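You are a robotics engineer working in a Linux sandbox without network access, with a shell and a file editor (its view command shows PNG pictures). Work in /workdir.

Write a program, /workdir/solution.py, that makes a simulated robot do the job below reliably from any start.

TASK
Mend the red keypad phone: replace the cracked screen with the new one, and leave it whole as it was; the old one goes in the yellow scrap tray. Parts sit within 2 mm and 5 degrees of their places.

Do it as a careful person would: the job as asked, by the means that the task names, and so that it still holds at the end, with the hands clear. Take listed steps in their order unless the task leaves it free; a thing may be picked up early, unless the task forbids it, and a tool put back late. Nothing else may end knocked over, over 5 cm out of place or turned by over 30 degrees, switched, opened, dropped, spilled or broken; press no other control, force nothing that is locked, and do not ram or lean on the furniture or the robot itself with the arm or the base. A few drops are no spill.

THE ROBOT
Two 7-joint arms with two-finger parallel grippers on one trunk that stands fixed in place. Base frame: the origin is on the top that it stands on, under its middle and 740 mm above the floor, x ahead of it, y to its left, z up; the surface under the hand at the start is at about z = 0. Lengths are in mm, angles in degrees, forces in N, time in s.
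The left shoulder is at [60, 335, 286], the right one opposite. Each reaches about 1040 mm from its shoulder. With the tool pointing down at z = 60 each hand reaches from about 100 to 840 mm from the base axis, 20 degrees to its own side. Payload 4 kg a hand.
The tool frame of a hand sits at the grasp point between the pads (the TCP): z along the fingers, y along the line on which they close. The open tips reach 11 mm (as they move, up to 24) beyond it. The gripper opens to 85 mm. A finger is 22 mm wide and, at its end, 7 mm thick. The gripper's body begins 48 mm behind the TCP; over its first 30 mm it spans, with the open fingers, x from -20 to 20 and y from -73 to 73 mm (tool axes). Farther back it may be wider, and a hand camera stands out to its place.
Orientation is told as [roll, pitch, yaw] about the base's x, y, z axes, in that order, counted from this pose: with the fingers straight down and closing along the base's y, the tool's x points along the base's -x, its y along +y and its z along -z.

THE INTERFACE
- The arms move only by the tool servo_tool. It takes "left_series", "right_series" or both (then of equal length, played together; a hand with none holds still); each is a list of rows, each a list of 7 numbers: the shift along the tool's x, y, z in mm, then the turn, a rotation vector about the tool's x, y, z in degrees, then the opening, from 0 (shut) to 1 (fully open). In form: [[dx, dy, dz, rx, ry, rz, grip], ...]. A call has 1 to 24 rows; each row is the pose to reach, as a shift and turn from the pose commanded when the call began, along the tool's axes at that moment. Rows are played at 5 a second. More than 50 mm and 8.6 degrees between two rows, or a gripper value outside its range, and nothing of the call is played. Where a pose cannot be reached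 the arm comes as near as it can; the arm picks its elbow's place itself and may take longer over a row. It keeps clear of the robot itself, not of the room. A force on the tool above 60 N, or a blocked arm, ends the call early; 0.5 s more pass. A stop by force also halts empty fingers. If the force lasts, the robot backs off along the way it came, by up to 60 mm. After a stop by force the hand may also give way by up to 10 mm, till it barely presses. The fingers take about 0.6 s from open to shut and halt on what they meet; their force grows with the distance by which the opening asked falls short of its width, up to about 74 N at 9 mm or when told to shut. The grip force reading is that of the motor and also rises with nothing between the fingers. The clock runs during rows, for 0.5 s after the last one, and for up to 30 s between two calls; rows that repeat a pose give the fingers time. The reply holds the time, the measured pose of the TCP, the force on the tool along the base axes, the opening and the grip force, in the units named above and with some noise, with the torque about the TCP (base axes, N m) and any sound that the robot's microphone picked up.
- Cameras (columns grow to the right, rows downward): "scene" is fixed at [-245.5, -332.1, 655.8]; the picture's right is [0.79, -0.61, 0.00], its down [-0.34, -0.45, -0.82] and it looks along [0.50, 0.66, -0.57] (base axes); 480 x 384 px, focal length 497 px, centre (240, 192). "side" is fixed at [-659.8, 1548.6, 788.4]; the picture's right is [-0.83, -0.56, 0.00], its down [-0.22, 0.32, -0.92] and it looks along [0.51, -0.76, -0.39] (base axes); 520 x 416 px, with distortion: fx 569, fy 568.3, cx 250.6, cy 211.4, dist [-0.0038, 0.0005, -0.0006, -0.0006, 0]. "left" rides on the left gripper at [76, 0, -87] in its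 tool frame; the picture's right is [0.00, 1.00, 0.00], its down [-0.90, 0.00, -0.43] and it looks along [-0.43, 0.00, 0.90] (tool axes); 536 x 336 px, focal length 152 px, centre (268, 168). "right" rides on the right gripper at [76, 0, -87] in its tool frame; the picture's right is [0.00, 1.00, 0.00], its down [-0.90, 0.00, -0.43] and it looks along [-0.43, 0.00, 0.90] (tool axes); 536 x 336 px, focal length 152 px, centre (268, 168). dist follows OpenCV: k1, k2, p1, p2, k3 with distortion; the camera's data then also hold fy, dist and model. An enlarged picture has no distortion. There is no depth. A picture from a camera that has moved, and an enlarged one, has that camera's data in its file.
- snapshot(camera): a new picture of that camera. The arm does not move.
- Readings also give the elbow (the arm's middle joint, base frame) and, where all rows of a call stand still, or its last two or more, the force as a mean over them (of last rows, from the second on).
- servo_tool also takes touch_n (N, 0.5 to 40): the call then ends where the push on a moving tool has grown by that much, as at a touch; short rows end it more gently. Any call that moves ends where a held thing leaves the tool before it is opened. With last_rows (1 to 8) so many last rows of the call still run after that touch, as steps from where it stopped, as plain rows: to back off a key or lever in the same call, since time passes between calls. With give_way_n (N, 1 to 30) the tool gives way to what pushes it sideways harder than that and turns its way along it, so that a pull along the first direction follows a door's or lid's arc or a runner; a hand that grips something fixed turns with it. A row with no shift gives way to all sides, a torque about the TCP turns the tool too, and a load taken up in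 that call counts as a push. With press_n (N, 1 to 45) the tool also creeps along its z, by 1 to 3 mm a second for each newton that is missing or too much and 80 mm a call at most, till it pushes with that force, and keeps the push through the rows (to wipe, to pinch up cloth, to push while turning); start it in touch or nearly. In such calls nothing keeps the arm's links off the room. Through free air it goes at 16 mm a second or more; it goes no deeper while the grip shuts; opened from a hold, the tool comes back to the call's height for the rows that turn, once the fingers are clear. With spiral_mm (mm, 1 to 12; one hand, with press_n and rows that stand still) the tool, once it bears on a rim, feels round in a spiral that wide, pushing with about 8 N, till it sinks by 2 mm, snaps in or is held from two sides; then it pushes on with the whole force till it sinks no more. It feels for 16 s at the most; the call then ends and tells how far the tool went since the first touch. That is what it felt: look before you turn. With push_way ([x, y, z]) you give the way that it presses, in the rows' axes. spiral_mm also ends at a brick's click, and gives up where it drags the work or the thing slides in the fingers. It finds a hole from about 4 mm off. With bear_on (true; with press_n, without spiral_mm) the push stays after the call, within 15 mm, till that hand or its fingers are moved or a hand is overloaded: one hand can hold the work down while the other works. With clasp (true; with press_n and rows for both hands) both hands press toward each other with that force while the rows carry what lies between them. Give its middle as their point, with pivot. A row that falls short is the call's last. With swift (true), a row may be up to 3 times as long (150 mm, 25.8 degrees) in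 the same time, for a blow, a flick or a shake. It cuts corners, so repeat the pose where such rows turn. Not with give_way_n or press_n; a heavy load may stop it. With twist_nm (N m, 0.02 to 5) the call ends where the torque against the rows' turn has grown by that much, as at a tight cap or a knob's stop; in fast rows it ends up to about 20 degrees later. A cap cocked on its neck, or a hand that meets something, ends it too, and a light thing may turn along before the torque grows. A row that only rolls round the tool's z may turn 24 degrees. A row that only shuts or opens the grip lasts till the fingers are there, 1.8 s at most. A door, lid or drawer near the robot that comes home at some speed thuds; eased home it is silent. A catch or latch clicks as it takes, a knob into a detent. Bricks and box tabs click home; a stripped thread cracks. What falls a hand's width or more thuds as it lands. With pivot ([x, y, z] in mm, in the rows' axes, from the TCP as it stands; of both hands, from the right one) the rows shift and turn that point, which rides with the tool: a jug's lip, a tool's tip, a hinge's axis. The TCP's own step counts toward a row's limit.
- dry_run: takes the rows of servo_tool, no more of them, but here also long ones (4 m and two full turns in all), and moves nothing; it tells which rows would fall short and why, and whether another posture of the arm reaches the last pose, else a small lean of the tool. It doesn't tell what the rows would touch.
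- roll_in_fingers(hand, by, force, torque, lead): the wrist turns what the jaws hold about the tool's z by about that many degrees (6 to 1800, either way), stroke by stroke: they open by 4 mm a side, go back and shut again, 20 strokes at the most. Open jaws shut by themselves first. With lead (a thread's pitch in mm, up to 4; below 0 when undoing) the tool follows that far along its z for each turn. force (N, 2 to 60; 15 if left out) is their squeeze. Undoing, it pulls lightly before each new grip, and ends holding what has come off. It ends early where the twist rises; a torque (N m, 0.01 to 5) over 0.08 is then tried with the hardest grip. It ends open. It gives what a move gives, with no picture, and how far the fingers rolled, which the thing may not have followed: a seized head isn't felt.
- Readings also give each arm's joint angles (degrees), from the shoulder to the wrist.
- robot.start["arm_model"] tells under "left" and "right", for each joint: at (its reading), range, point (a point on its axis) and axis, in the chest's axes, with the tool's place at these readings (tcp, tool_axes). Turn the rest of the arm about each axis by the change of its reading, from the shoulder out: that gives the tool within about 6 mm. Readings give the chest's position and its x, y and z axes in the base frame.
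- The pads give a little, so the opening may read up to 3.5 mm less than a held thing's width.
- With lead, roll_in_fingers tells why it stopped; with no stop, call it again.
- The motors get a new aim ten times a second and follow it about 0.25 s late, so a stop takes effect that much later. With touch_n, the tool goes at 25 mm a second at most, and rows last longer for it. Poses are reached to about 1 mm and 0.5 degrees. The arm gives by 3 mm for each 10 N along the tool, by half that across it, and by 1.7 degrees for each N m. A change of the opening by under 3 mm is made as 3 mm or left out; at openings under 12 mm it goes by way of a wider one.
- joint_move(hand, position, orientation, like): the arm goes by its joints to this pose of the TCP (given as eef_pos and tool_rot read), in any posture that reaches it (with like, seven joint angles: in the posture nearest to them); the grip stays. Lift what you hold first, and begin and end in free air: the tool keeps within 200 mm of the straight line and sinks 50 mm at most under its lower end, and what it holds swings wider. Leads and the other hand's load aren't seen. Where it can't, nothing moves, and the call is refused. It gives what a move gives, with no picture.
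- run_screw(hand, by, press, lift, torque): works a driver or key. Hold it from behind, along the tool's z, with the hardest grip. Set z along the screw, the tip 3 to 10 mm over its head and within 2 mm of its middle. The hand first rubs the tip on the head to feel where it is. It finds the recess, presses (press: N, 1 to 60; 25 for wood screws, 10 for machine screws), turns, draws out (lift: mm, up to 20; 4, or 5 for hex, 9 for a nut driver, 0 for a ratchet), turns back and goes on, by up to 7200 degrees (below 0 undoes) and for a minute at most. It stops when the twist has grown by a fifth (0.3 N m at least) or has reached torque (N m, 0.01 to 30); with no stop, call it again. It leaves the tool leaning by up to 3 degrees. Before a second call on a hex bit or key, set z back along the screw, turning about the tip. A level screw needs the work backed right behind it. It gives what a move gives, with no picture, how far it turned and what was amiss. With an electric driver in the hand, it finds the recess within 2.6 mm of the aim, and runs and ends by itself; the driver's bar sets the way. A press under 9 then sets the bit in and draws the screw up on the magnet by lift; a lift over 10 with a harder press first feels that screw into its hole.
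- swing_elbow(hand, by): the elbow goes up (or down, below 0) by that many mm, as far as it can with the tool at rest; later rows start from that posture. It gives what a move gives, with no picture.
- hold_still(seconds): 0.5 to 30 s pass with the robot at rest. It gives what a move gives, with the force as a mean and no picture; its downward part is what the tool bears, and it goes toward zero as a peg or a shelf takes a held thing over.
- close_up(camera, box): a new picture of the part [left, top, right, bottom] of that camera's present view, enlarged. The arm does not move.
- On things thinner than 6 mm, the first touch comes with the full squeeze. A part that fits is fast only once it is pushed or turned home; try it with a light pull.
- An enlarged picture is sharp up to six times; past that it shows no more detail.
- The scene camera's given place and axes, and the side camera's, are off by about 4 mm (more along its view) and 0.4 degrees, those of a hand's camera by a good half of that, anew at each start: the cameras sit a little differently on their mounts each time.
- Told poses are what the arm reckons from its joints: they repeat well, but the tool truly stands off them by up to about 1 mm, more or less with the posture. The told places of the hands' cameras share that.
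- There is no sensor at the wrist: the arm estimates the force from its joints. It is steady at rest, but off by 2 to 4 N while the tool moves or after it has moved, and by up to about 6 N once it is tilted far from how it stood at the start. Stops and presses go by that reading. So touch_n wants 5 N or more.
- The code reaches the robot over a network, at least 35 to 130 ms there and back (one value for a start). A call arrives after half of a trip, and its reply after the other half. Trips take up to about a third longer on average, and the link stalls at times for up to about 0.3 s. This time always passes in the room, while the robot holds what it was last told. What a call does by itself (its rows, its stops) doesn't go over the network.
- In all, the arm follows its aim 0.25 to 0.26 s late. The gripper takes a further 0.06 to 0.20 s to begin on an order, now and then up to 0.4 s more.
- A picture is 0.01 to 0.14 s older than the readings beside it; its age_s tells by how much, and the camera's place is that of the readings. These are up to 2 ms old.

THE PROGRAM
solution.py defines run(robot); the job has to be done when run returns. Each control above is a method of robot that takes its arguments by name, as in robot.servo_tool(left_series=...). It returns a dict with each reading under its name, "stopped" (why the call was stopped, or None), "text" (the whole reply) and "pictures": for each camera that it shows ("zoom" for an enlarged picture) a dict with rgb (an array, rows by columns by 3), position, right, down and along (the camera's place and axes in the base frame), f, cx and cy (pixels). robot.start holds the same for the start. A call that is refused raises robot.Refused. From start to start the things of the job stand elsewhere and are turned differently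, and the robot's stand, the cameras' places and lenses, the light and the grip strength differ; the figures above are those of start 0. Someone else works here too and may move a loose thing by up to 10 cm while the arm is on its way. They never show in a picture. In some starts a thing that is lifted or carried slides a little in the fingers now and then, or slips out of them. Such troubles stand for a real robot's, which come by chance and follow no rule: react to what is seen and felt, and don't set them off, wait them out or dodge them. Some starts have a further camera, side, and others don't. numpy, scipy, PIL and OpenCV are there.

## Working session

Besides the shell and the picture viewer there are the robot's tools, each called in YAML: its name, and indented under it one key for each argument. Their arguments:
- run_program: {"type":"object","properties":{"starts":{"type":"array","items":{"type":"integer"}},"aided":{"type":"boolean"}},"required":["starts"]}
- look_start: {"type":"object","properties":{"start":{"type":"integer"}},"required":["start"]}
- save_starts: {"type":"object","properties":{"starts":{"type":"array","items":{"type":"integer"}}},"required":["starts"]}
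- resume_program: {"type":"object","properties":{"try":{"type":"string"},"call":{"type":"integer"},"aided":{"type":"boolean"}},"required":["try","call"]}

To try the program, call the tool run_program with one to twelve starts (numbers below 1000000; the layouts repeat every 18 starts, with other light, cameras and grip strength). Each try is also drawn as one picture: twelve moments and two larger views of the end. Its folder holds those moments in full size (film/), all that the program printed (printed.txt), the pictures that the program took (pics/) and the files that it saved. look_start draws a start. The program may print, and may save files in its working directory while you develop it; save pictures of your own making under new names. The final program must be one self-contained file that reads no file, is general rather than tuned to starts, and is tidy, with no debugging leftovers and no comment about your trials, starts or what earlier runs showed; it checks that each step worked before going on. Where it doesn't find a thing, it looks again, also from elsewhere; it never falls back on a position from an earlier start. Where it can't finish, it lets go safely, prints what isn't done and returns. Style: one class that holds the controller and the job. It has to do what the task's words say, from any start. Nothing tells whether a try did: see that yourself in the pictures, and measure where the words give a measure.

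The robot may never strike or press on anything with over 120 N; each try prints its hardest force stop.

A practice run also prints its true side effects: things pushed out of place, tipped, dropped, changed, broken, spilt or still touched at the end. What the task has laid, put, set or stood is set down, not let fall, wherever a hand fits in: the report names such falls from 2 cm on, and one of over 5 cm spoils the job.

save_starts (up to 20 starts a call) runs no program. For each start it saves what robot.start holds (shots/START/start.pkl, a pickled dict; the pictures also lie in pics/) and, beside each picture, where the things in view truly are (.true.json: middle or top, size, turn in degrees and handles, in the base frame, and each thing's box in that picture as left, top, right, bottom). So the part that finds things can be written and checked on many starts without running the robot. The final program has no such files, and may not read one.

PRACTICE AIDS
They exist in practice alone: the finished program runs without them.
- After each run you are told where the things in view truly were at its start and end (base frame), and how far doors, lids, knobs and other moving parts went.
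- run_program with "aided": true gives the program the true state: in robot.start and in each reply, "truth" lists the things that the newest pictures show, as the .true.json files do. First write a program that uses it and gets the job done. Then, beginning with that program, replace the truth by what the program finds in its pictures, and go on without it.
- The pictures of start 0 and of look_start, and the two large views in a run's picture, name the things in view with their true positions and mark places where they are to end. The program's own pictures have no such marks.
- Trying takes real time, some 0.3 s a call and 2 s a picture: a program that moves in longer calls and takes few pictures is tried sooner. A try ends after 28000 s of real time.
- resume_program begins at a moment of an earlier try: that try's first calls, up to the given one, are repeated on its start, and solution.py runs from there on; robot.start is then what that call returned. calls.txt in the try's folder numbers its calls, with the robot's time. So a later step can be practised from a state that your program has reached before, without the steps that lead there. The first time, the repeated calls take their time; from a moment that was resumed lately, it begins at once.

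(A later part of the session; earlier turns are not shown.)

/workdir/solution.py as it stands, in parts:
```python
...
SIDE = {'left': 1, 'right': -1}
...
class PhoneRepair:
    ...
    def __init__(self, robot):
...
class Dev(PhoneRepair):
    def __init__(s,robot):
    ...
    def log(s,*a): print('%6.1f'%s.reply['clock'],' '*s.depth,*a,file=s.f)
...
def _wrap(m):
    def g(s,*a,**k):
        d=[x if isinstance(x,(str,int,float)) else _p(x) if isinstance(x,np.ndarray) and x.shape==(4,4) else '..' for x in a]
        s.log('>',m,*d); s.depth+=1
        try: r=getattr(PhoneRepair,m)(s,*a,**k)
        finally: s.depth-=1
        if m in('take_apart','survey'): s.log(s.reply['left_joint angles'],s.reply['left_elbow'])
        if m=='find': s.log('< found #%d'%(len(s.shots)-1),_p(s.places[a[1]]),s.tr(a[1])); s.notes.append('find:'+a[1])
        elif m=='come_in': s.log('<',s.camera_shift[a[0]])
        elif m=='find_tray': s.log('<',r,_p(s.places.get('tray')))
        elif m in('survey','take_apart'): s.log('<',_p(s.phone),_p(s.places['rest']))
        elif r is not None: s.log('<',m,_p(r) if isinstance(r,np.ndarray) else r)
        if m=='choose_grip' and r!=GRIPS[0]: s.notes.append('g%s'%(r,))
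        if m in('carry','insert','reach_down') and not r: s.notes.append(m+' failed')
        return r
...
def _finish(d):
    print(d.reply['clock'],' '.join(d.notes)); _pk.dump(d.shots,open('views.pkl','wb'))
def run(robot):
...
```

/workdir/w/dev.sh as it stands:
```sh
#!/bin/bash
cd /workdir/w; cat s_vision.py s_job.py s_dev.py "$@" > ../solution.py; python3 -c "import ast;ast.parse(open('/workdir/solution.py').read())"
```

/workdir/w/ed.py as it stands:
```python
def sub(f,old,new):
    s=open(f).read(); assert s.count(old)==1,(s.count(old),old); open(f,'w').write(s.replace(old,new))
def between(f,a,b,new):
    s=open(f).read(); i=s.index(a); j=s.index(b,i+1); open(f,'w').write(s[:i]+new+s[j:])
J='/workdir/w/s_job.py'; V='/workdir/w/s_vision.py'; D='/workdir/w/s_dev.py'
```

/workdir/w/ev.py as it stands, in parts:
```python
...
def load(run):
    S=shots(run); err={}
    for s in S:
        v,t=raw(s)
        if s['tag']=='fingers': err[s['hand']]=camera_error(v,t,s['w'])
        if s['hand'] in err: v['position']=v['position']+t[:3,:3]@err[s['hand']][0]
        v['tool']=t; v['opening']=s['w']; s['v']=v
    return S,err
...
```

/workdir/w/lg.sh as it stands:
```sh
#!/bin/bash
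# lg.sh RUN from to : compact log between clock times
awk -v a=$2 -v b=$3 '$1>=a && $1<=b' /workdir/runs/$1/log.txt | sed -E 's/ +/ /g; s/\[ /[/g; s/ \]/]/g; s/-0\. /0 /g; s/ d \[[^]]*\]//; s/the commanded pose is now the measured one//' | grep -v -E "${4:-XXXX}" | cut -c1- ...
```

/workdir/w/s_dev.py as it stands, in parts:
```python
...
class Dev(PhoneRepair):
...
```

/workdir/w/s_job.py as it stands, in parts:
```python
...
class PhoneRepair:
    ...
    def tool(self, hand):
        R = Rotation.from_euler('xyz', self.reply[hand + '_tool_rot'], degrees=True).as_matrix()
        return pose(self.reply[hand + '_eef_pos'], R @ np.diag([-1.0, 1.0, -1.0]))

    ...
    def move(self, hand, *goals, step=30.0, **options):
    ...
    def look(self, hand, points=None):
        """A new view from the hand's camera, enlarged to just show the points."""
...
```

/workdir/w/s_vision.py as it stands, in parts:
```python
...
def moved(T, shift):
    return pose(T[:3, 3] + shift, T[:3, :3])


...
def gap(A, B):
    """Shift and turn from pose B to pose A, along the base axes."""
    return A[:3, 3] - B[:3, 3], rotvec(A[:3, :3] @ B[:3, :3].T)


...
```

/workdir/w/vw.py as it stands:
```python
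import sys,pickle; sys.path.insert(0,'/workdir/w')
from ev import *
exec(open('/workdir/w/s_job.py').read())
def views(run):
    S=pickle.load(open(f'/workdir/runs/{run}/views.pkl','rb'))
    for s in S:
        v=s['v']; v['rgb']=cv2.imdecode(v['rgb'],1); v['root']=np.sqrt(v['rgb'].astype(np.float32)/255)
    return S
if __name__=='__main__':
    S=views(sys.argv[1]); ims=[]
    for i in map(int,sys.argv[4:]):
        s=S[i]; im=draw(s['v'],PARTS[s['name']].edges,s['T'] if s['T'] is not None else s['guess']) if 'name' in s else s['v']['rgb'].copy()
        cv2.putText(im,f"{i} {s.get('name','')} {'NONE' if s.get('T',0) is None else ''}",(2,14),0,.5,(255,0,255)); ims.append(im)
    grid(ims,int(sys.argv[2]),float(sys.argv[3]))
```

```bash
cd /workdir/w; cat > x_pull.py <<'E'

def run(robot):
    d=Dev(robot); d.asked['left']=37
    a=d.tool('left'); print('F0',d.reply['left_ft_force'],d.reply['left_wrist_torque'])
    for i in range(22):
        d.move('left',moved(d.aim['left'],Z*0.7),loaded=True)
        h=[l for l in d.reply['text'].split('\n') if l.startswith('heard')]
        print(i,*gap(d.tool('left'),a),d.reply['left_ft_force'],d.reply['left_wrist_torque'],h)
        if h: break
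    d.look('left')
E
./dev.sh x_pull.py
```

```text
(no output)
```

resume_program:
  try: "030_start14"
  call: 58

```text
start 14: the program crashed; ended at 74 s after 0 calls; force stops 0; side effects: kp frame is still touched; picture: runs/031_start14/film.png
truly, at the start (base frame, mm): new screen middle [256.0, 141.0, 13.0], turned -83.0 degrees; red faceplate middle [175.0, 340.0, 19.0], turned -90.0 degrees; inner frame middle [175.0, 340.0, 24.0], turned -90.0 degrees; red battery cover middle [175.0, 340.0, 24.0], turned -90.0 degrees; yellow scrap tray top [80.0, 155.0, 4.0], turned -90.0 degrees; keypad phone leaflet middle [448.0, 399.0, 133.0], turned -82.0 degrees; screen rest middle [251.0, 140.0, 6.0], turned -83.0 degrees; ribbed rest middle [155.0, 540.0, 6.0], turned -90.0 degrees
truly, at the end (base frame, mm): new screen middle [256.0, 141.0, 13.0], turned -83.0 degrees; keypad battery middle [175.0, 321.0, 28.0], turned -90.0 degrees; red faceplate middle [175.0, 340.0, 19.0], turned -90.0 degrees; inner frame middle [175.0, 340.0, 24.0], turned -90.0 degrees; red battery cover middle [50.0, 552.0, 19.0], turned -90.0 degrees; yellow scrap tray top [80.0, 155.0, 4.0], turned -90.0 degrees; ribbed rest middle [155.0, 540.0, 6.0], turned -90.0 degrees; yellow scrap tray middle [80.0, 155.0, 13.0], turned -90.0 degrees; screen rest middle [251.0, 140.0, 6.0], turned -83.0 degrees; keypad phone leaflet middle [448.0, 399.0, 133.0], turned -82.0 degrees
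Traceback (most recent call last):
  File "solution.py", line 1115, in run
    d=Dev(robot); d.asked['left']=37
  File "solution.py", line 1056, in __init__
    super().__init__(robot)
    ~~~~~~~~~~~~~~~~^^^^^^^
  File "solution.py", line 450, in __init__
    self.mount = {hand: inv(self.tool(hand)) @ camera_pose(robot.start['pictures'][hand]) for hand in SIDE}
                                                           ~~~~~~~~~~~~~~~~~~~~~~~^^^^^^
KeyError: 'left'
```

resume_program:
  try: "030_start0"
  call: 58

```text
start 0: the program crashed; ended at 72 s after 0 calls; force stops 0; side effects: kp frame is still touched; picture: runs/032_start0/film.png
truly, at the start (base frame, mm): new screen middle [214.0, 168.0, 13.0], turned -98.0 degrees; inner frame middle [175.0, 340.0, 24.0], turned -90.0 degrees; red battery cover middle [175.0, 340.0, 24.0], turned -90.0 degrees; yellow scrap tray top [80.0, 155.0, 4.0], turned -90.0 degrees; keypad phone leaflet middle [441.0, 221.0, 133.0], turned -83.0 degrees; screen rest middle [209.0, 169.0, 6.0], turned -98.0 degrees; ribbed rest middle [155.0, 540.0, 6.0], turned -90.0 degrees; yellow scrap tray middle [80.0, 155.0, 13.0], turned -90.0 degrees
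truly, at the end (base frame, mm): new screen middle [214.0, 168.0, 13.0], turned -98.0 degrees; keypad battery middle [175.0, 321.0, 28.0], turned -90.0 degrees; inner frame middle [175.0, 340.0, 24.0], turned -90.0 degrees; red battery cover middle [50.0, 549.0, 19.0], turned -90.0 degrees; yellow scrap tray top [80.0, 155.0, 4.0], turned -90.0 degrees; screen rest middle [209.0, 169.0, 6.0], turned -98.0 degrees; ribbed rest middle [155.0, 540.0, 6.0], turned -90.0 degrees; yellow scrap tray middle [80.0, 155.0, 13.0], turned -90.0 degrees; keypad phone leaflet middle [441.0, 221.0, 133.0], turned -83.0 degrees
Traceback (most recent call last):
  File "solution.py", line 1115, in run
    d=Dev(robot); d.asked['left']=37
  File "solution.py", line 1056, in __init__
    super().__init__(robot)
    ~~~~~~~~~~~~~~~~^^^^^^^
  File "solution.py", line 450, in __init__
    self.mount = {hand: inv(self.tool(hand)) @ camera_pose(robot.start['pictures'][hand]) for hand in SIDE}
                                                           ~~~~~~~~~~~~~~~~~~~~~~~^^^^^^
KeyError: 'left'
```

```bash
cd /workdir/w; python3 - <<'E'
from ed import *
sub(D,"        super().__init__(robot)\n","""        for h in SIDE:
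            if h not in robot.start.setdefault('pictures',{}): robot.start['pictures'][h]=robot.snapshot(camera=h)['pictures'][h]
        super().__init__(robot); s.states=[]
    def save(s,tag):
        s.states.append((s.reply['clock'],tag,_pk.dumps({k:getattr(s,k) for k in 'aim asked camera_shift phone places trail holding in_hand slots pinch clicked'.split()})))
""")
sub(D,"        s.log('>',m,*d); s.depth+=1","        s.log('>',m,*d); s.depth+=1; s.save((m,*[x for x in a if isinstance(x,str)]))")
sub(D,"_pk.dump(d.shots,open('views.pkl','wb'))","_pk.dump(d.shots,open('views.pkl','wb')); _pk.dump(d.states,open('states.pkl','wb'))")
E
cat > res.py <<'E'
# res.py RUN clock 'python statement using d' : builds solution.py that resumes at the last saved state <= clock; prints the call number
import sys,pickle,base64,subprocess
run,t=sys.argv[1],float(sys.argv[2])
S=[s for s in pickle.load(open(f'/workdir/runs/{run}/states.pkl','rb')) if s[0]<=t+0.06]
s=[x for x in S if x[0]==S[-1][0]][-1]
calls=[l.split() for l in open(f'/workdir/runs/{run}/calls.txt') if l[0].isdigit()]
c=[c for c in calls if float(c[1])<=s[0]+0.06 and c[3]=='servo_tool'][-1]
open('/workdir/w/x_res.py','w').write(f'''
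import base64 as _b
def run(robot):
    d=Dev(robot); d.__dict__.update(_pk.loads(_b.b64decode({base64.b64encode(s[2])!r})))
    try:
        {sys.argv[3]}
    except Exception: print(_tb.format_exc()[-400:])
    _finish(d)
''')
subprocess.run(['/workdir/w/dev.sh','x_res.py']); print(s[:2],'call',c[0])
E
./dev.sh x_pull.py
```

```text
(no output)
```

resume_program:
  try: "030_start14"
  call: 58

```text
start 14: the program ran to its end; ended at 82 s after 12 calls; force stops 0; side effects: kp frame is still touched; picture: runs/033_start14/film.png
truly, at the start (base frame, mm): new screen middle [256.0, 141.0, 13.0], turned -83.0 degrees; red faceplate middle [175.0, 340.0, 19.0], turned -90.0 degrees; inner frame middle [175.0, 340.0, 24.0], turned -90.0 degrees; red battery cover middle [175.0, 340.0, 24.0], turned -90.0 degrees; yellow scrap tray top [80.0, 155.0, 4.0], turned -90.0 degrees; keypad phone leaflet middle [448.0, 399.0, 133.0], turned -82.0 degrees; screen rest middle [251.0, 140.0, 6.0], turned -83.0 degrees; ribbed rest middle [155.0, 540.0, 6.0], turned -90.0 degrees
truly, at the end (base frame, mm): new screen middle [256.0, 141.0, 13.0], turned -83.0 degrees; keypad battery middle [174.0, 322.0, 34.0], turned -90.0 degrees; red faceplate middle [175.0, 340.0, 19.0], turned -90.0 degrees; inner frame middle [174.0, 341.0, 29.0], turned -90.0 degrees; red battery cover middle [50.0, 552.0, 19.0], turned -90.0 degrees; yellow scrap tray top [80.0, 155.0, 4.0], turned -90.0 degrees; ribbed rest middle [155.0, 540.0, 6.0], turned -90.0 degrees; yellow scrap tray middle [80.0, 155.0, 13.0], turned -90.0 degrees; screen rest middle [251.0, 140.0, 6.0], turned -83.0 degrees; keypad phone leaflet middle [448.0, 399.0, 133.0], turned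 -82.0 degrees
F0 [-0.2, 0.1, -1.2] [-0.14, -0.15, 0.29]
0 [0. 0. 0.] [0. 0. 0.] [0.1, 0.1, -1.9] [-0.15, -0.17, 0.28] []
1 [0. 0. 0.] [0. 0. 0.] [0.2, 0.3, -5.8] [-0.11, -0.15, 0.29] []
2 [0.  0.  0.1] [0.1 0.  0. ] [0.3, 1.1, -10.2] [-0.11, -0.15, 0.26] []
3 [ 0.  -0.1  0.1] [ 0.1 -0.  -0.1] [0.3, 1.8, -14.8] [-0.1, -0.14, 0.27] []
4 [0.  0.  0.1] [ 0.1  -0.06 -0.02] [0.0, 2.4, -15.5] [-0.08, -0.19, 0.32] []
5 [ 0.  -0.1  0.1] [ 0.1  -0.06 -0.02] [0.3, 2.3, -19.3] [-0.09, -0.18, 0.27] []
6 [ 0.  -0.1  0.1] [ 0.2 -0.  -0.1] [0.6, 2.3, -22.8] [-0.09, -0.18, 0.29] []
7 [ 0.  -0.1  0.1] [ 0.2 -0.  -0.1] [0.4, 2.2, -23.0] [-0.09, -0.17, 0.26] []
8 [-0.5  1.4  5.8] [0.  0.  0.2] [2.0, -1.7, -0.8] [0.1, 0.12, -0.16] ['heard: pop']
```

```bash
cd /workdir; w/lg.sh 030_start15 335 474 '> choose_grip|reach_down' | head -70 | cut -c1-140
```

```text
 335.2 touch 5.0 False [-0.1 -0.1 -5.] [0. 0. 0.]
 339.2 measure #59 plate [190.64 485.2 13.87] r[5.44 -0.74 14.09] free 0.99 dz 0.0 true [191.0, 485.0, 12.0] 14.0 3 w 43.2
 340.0 measure #60 plate [190.82 484.83 13.87] r[5.43 -0.76 13.86] free 0.97 dz 0.0 true [191.0, 485.0, 12.0] 14.0 3 w 43.2
 340.0 < choose_grip (0, 57)
 341.5 settle [-0.4 -0.12 -0.11] [0.19 0.02 0.21] 2s
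 343.0 touch 5.5 False [0.1 0. -5.8] [-0.36 0.21 0.02]
 348.4 measure #61 plate [193.8 484.12 13.87] r[2.16 -1.15 13.33] free 0.98 dz -0.6 true [194.0, 484.0, 12.0] 13.0 0 w 43.6
 348.4 < choose_grip (0.18, 57)
 351.7 settle [0.35 0.21 -0.02] [0.24 0.17 -0.1] 2s
 353.1 touch 6.0 False [-0.3 -0.2 -5.6] [0. 0. 0.]
 355.6 measure #62 plate [194.49 484. 22.07] r[1.9 -1.64 13.48] free 1.00 dz -0.4 true [195.0, 484.0, 20.0] 13.0 0 w 34.0
 355.6 < pick False
 355.6 > lay_out left plate
 355.6 > carry [232.46 586.12 12.73] r[0. 0. 0.]
 358.5 < carry True
 358.5 > put_down 11.131583318288243
 360.6 touch 13.9 True [0.2 0.7 -5.1] [0. 0 -0.3]
 363.4 measure #63 plate [235.61 585.33 12.74] r[0 0 -4.33] free 1.00 dz 0.9 true [236.0, 585.0, 12.0] -4.0 0 w 42.8
 363.4 > pick left plate
 364.2 measure #64 plate [235.72 585.59 12.75] r[0 0 -4.24] free 1.00 dz 1.1 true [236.0, 585.0, 12.0] -4.0 0 w 42.8
 364.2 < choose_grip (0, 57)
 365.6 settle [-0.02 0.04 -0.17] [-0.11 -0.12 0.29] 1s
 367.0 touch 5.0 False [0.3 0.1 -4.9] [0 -0.06 -0.02]
 369.5 measure #65 plate [235.45 584.73 20.25] r[0 0 -4.02] free 1.00 dz 0.2 true [236.0, 584.0, 19.0] -4.0 0 w 34.0
 369.5 < pick True
 369.5 > carry [174.76 365.75 21.53] r[0. 0. 0.15]
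 374.3 < carry True
 374.3 > insert plate
 374.3 measure #66 plate [175.55 365.19 32.68] r[0.3 -0.19 0.06] free 0.99 dz -0.6 true [176.0, 365.0, 31.0] 0.0 0 w 34.0
 376.7 settle [-0.06 0.23 -0.29] [-0.1 0.06 -0.09] 2s
 378.1 touch 6.5 True [0.2 0.3 -2.3] [0 0.06 -0.08]
 378.1 measure #67 plate [174.5 366.47 22.45] r[-0.1 0.13 0.27] free 0.87 dz -1.2 true [175.0, 366.0, 20.0] 0.0 0 w 34.0
 378.1 off_seat [0.76 0.92] [-0.26 0.72 0.92] r[-0.1 0.13 0.12]
 378.1 < insert True
 380.9 measure #68 plate [174.63 366.23 22.45] r[3.11 0.14 -0.05] free 0.95 dz 1.1 true [175.0, 366.0, 21.0] 0.0 0 w 43.2
 380.9 off_seat [0.57 0.92] [-0.13 0.48 0.92] r[3.11 0.14 -0.2]
 380.9 > pick left plate
 381.7 measure #69 plate [174.62 366.16 22.45] r[3.11 0.14 0.04] free 0.95 dz 1.3 true [175.0, 366.0, 21.0] 0.0 0 w 43.2
 381.7 < choose_grip (0, 57)
 383.6 settle [-0.16 0.54 -0.03] [0.09 0. -0.09] 1s
 387.4 measure #70 plate [174.91 365.75 22.45] r[3.11 0.15 -0.09] free 1.00 dz 0.2 true [175.0, 366.0, 21.0] 0.0 0 w 43.2
 387.4 < choose_grip (0, 57)
 392.8 settle [-0.39 0.14 0.09] [-0.01 -0.08 0.01] 5s
 397.6 measure #71 plate [174.83 365.53 22.45] r[3.11 0.16 0.1] free 0.97 dz 1.1 true [175.0, 366.0, 21.0] 0.0 0 w 43.2
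 397.6 < choose_grip (0, 57)
 401.9 settle [0.03 0.26 0.12] [0.29 -0.15 -0.2] 3s
 405.6 measure #72 plate [175.06 365.59 22.45] r[3.11 0.14 0.15] free 1.00 dz -0.1 true [175.0, 366.0, 21.0] 0.0 0 w 43.2
 405.6 < choose_grip (0, 57)
 407.6 settle [0.02 0.01 -0.03] [-0.01 0. -0.1] 1s
 411.4 measure #73 plate [175.03 366.34 22.45] r[3.11 0.13 0.18] free 1.00 dz -0.3 true [175.0, 366.0, 21.0] 0.0 0 w 43.2
 411.4 < choose_grip (0, 57)
 414.5 settle [-0.35 0.14 0.07] [-0.11 0.01 0.37] 2s
 418.4 measure #74 plate [174.51 366.16 22.45] r[3.11 0.13 0.01] free 0.95 dz 1.2 true [175.0, 366.0, 21.0] 0.0 0 w 42.8
 418.4 < choose_grip (0, 57)
 428.4 settle [0.34 0.22 -0.13] [0.09 0. 0.04] 9s
 436.7 measure #75 plate [174.39 365.74 22.45] r[3.11 0.13 0.19] free 1.00 dz -0.2 true [175.0, 366.0, 21.0] 0.0 0 w 42.8
 436.7 < choose_grip (0, 57)
 438.7 settle [0.2 0.33 -0.03] [-0.01 -0.12 -0.1] 1s
 440.3 !! left stopped in row 1 (left hand): the held thing left the tool;  [] [178.6 376. 46.1] goal [174.48 375.5 44.32]
 443.2 measure #76 plate [174.53 365.43 22.45] r[3.11 0.15 -0.14] free 0.97 dz -0.3 true [175.0, 366.0, 21.0] 0.0 0 w 42.8
 443.2 < choose_grip (0, 57)
 450.9 settle [0.29 0.15 -0.04] [-0.01 0.05 0.02] 7s
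 455.9 measure #77 plate [174.93 365.57 22.46] r[3.11 0.15 0.01] free 0.98 dz 0.6 true [175.0, 366.0, 21.0] 0.0 0 w 43.2
 455.9 < choose_grip (0, 57)
 457.9 settle [0.02 0.48 0.01] [-0.21 0.19 0.02] 1s
 459.6 !! left stopped in row 1 (left hand): the held thing left the tool;  [] [176.2 376. 45.7] goal [174.99 375.41 44.19]
 462.4 measure #78 plate [174.41 365.74 22.46] r[3.1 0.16 0.17] free 1.00 dz 0.1 true [175.0, 366.0, 21.0] 0.0 0 w 43.2
 462.4 < choose_grip (0, 57)
 467.9 settle [0.06 0.03 -0.04] [-0.01 0.19 -0.14] 5s
```

```bash
cd /workdir; w/lg.sh 030_start1 560 640 '> choose_grip|> reach_down|settle' | head -36 | cut -c1-140; echo; w/lg.sh 030_start2 20 75 '> choose_grip|reach_down|settle' | head -24 | cut -c1-200
```

```text
 566.0 touch 6.5 True [-0.4 -0.2 -2.9] [0. 0. 0.]
 566.0 measure #96 plate [174.58 366.01 21.53] r[0. 0. 0.28] free 0.99 dz -0.9 true [175.0, 366.0, 21.0] 0.0 0 w 34.0
 566.0 off_seat [0.2 0.5] [-0.12 -0.16 0.5] r[0. 0. 0.14]
 566.0 < insert True
 569.1 measure #97 plate [174.85 366.05 21.52] r[0. 0 0.46] free 1.00 dz -0.4 true [175.0, 366.0, 21.0] 0.0 0 w 43.6
 569.1 off_seat [0.27 0.49] [0.15 -0.12 0.49] r[0. 0 0.32]
 569.1 > tap left [174.69 366.17 21.03] r[0. 0. 0.14]
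 572.4 touch 9.0 True [0.3 0.1 -4.5] [0. 0. 0.]
 573.2 < tap 0.000284930031341446
 573.2 > install board
 573.2 > pick left board
 575.6 measure #98 board None free 0.00 dz 2.0 d None true [126.0, 558.0, 12.0] 1.0 0 w 49.6
 575.6 > find left board ..
 591.9 < found #101 [125.84 557.94 11.91] r[0. 0. 0.97] true [126.0, 558.0, 12.0] 1.0 0
 595.6 measure #102 board [125.64 557.79 11.91] r[0.04 -4.64 0.87] free 0.87 dz -0.1 true [126.0, 558.0, 12.0] 1.0 0 w 49.2
 595.6 < choose_grip (0, 57)
 606.7 touch 18.9 True [-0.4 0.3 0.4] [-0.02 -0.19 0.03]
 606.7 < reach_down False
 608.5 measure #103 board [125.57 557.92 11.89] r[-1.63 -4.66 0.94] free 0.92 dz -0.6 true [126.0, 558.0, 12.0] 1.0 0 w 49.2
 608.5 < choose_grip (-0.34, 57)
 619.0 < reach_down False
 621.4 measure #104 board [125.61 557.8 11.86] r[-1.62 -4.66 0.99] free 0.93 dz -0.8 true [126.0, 558.0, 12.0] 1.0 0 w 49.2
 621.4 < choose_grip (-0.18, 57)
 631.9 < reach_down False
 634.0 measure #105 board [126.28 557.47 11.84] r[-1.62 -0.38 0.03] free 0.91 dz -0.4 true [127.0, 557.0, 12.0] 0.0 0 w 49.2
 634.0 < choose_grip (-0.34, 57)

 22.6 touch 7.0 False [0.1 -0.1 -6.7] [0. -0.06 -0.02]
 28.1 ~ ['heard: pop']
 28.1 measure #6 cover [176.02 340.07 46.45] r[0 0. 0.02] free 0.89 dz -0.2 true [176.0, 340.0, 39.0] 0.0 0 w 48.1
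 28.1 < pick True
 28.1 > carry [50.46 550.7 25.73] r[0. 0. 0.]
 34.6 ** 
 39.4 > find left cover ..
 41.1 < found #7 [40.52 550.54 30.3] r[7.21 -9.8 -7.51] true [41.0, 549.0, 18.0] -7.0 10
 41.1 < carry False
 41.1 > pick left cover
 44.8 measure #8 cover [39.79 548.56 28.36] r[7.25 -9.77 -7.55] free 0.97 dz -0.1 true [41.0, 549.0, 18.0] -7.0 10 w 58.3
 44.8 < choose_grip (0, 57)
 48.2 touch 7.0 False [-0.5 -0.1 -6.6] [0.1 -0.03 -0.]
 49.3 !! left stopped in row 1 (left hand): the held thing left the tool;  [] [37.4 555.5 47.] goal [37.82 555.69 46.77]
 52.1 measure #9 cover [47.7 548.06 28.36] r[0.23 -3.47 -4.4] free 0.93 dz -0.1 true [48.0, 548.0, 19.0] -4.0 0 w 57.2
 53.3 measure #10 cover [47.98 548.26 28.35] r[0.24 -3.47 -4.47] free 0.99 dz 0.6 true [48.0, 548.0, 19.0] -4.0 0 w 57.2
 53.3 < choose_grip (0, 57)
 57.5 touch 7.5 False [0.3 0.4 -7.2] [0. 0 -0.1]
 58.7 !! left stopped in row 1 (left hand): the force on the tool passed its limit at 60 N (the readings are from after the [] [48.5 558.8 48.8] goal [47.56 557.53 45.56]
 62.2 measure #11 cover None free 0.35 dz 4.2 d None true [63.0, 548.0, 19.0] -8.0 0 w 56.9
 62.2 > find left cover ..
 64.1 < found #12 [62.64 548.6 30.28] r[0. 0. -8.15] true [63.0, 547.0, 19.0] -8.0 0
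 67.5 measure #13 cover [63.46 549.23 30.27] r[0 0 -8.33] free 0.93 dz -0.9 true [63.0, 547.0, 19.0] -8.0 0 w 58.0
 67.5 < choose_grip (0.18, 57)
```

```bash
cd /workdir; w/lg.sh 030_start2 590 730 '> choose_grip|reach_down|settle' | grep -A42 "insert frame" | cut -c1-200
```

```text
 609.2 > insert frame
 609.2 measure #105 frame [175.48 339.56 44.48] r[-0.01 0 0.19] free 0.88 dz 0.4 true [175.0, 340.0, 38.0] 0.0 0 w 48.1
 612.7 touch 11.5 True [0.3 -0.2 -7.5] [0. 0. 0.]
 612.7 measure #106 frame [175.57 339.92 31.4] r[-0.01 0 -0.24] free 0.89 dz 0.3 true [175.0, 340.0, 25.0] 0.0 0 w 48.1
 612.7 off_seat [0.38 0.66] [0.24 -0.21 0.66] r[-0.01 0 -0.14]
 612.7 < insert True
 622.5 press False [[-5.2, 11.4, 37.7], [-2.6, -0.1, 2.5]] [-0.2 -0.2 0.]
 625.2 measure #107 frame [175.47 339.99 31.4] r[-0.01 0. -0.22] free 0.88 dz 0.2 true [175.0, 340.0, 25.0] 0.0 0 w 56.9
 625.2 off_seat [0.26 0.67] [0.14 -0.14 0.67] r[-0.01 0. -0.13]
 625.2 > press_home frame
 628.3 touch 9.0 True [-0.1 -0.5 -4.3] [0. 0. 0.]
 635.9 ~ ['heard: snap']
 637.4 press True [[-3.6, 15.0, 38.9], [-2.2, 1.6, 5.1]] [0.3 0. -1.4]
 638.2 > tap left [175.33 340.13 30.73] r[0. 0. -0.1]
 640.9 touch 9.0 True [0.3 0.1 -4.2] [0. 0. 0.]
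 641.6 < tap -0.0999705791236849
 641.6 > install cover
 641.6 > pick left cover
 644.7 measure #108 cover [48.05 549.21 28.93] r[0. 0 0.74] free 0.97 dz 0.1 true [48.0, 548.0, 19.0] 1.0 0 w 57.6
 644.7 < choose_grip (0, 57)
 649.0 touch 7.0 False [0.4 -0.4 -7.2] [0. 0. 0.]
 651.5 measure #109 cover [45.9 554.84 48.35] r[-4.59 -0.03 0.93] free 0.91 dz 0.1 true [48.0, 548.0, 27.0] 1.0 0 w 48.1
 651.5 < pick True
 651.5 > carry [175.33 340.13 31.73] r[0. 0. -0.1]
 655.2 !! left stopped in row 12 (left hand): the arm was blocked;  [] [122.7 510.6 46.2] goal [147.36 478.88 49.72]
 656.4 ** 
 661.7 > find left cover ..
 663.4 < found #110 [120.41 506.51 27.96] r[0. 0. 0.23] true [120.0, 505.0, 16.0] 0.0 7
 663.4 < carry False
 663.4 > pick left cover
 666.4 measure #111 cover [119.92 506.93 28.01] r[5.34 0.01 -0.22] free 0.95 dz -1.4 true [120.0, 505.0, 16.0] 0.0 7 w 58.3
 666.4 < choose_grip (0, 57)
 669.4 touch 7.0 False [-0.7 0.2 -7.1] [-0.1 0. 0.]
 673.3 measure #112 cover [114.95 506.16 28.09] r[5.34 0 -0.18] free 0.93 dz -0.9 true [115.0, 505.0, 16.0] 0.0 7 w 57.2
 674.1 measure #113 cover [114.88 506.35 28.16] r[5.34 -0.01 -0.18] free 0.95 dz -1.1 true [115.0, 505.0, 16.0] 0.0 7 w 57.2
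 674.1 < choose_grip (0, 57)
 677.2 touch 7.5 False [0. 0.1 -7.5] [0. 0. 0.]
 681.5 measure #114 cover [119.96 506.06 28.24] r[5.34 -0.01 -0.19] free 0.91 dz -1.3 true [120.0, 505.0, 16.0] 0.0 7 w 57.2
 682.3 measure #115 cover [120.08 506.45 28.33] r[5.34 -0.01 -0.29] free 0.95 dz -1.6 true [120.0, 505.0, 16.0] 0.0 7 w 57.2
 682.3 < choose_grip (0.18, 57)
 687.7 touch 8.0 False [0. 0.3 -7.7] [0.1 0 -0.]
 690.2 measure #116 cover [120.22 503.91 33.53] r[7.41 0.03 -0.17] free 0.93 dz 0.1 true [120.0, 504.0, 24.0] 0.0 7 w 48.1
 690.2 < pick False
```

```bash
cd /workdir; python3 w/vw.py 030_start2 3 0.8 8 11 13 108 109 111
```

```text
(no output)
```

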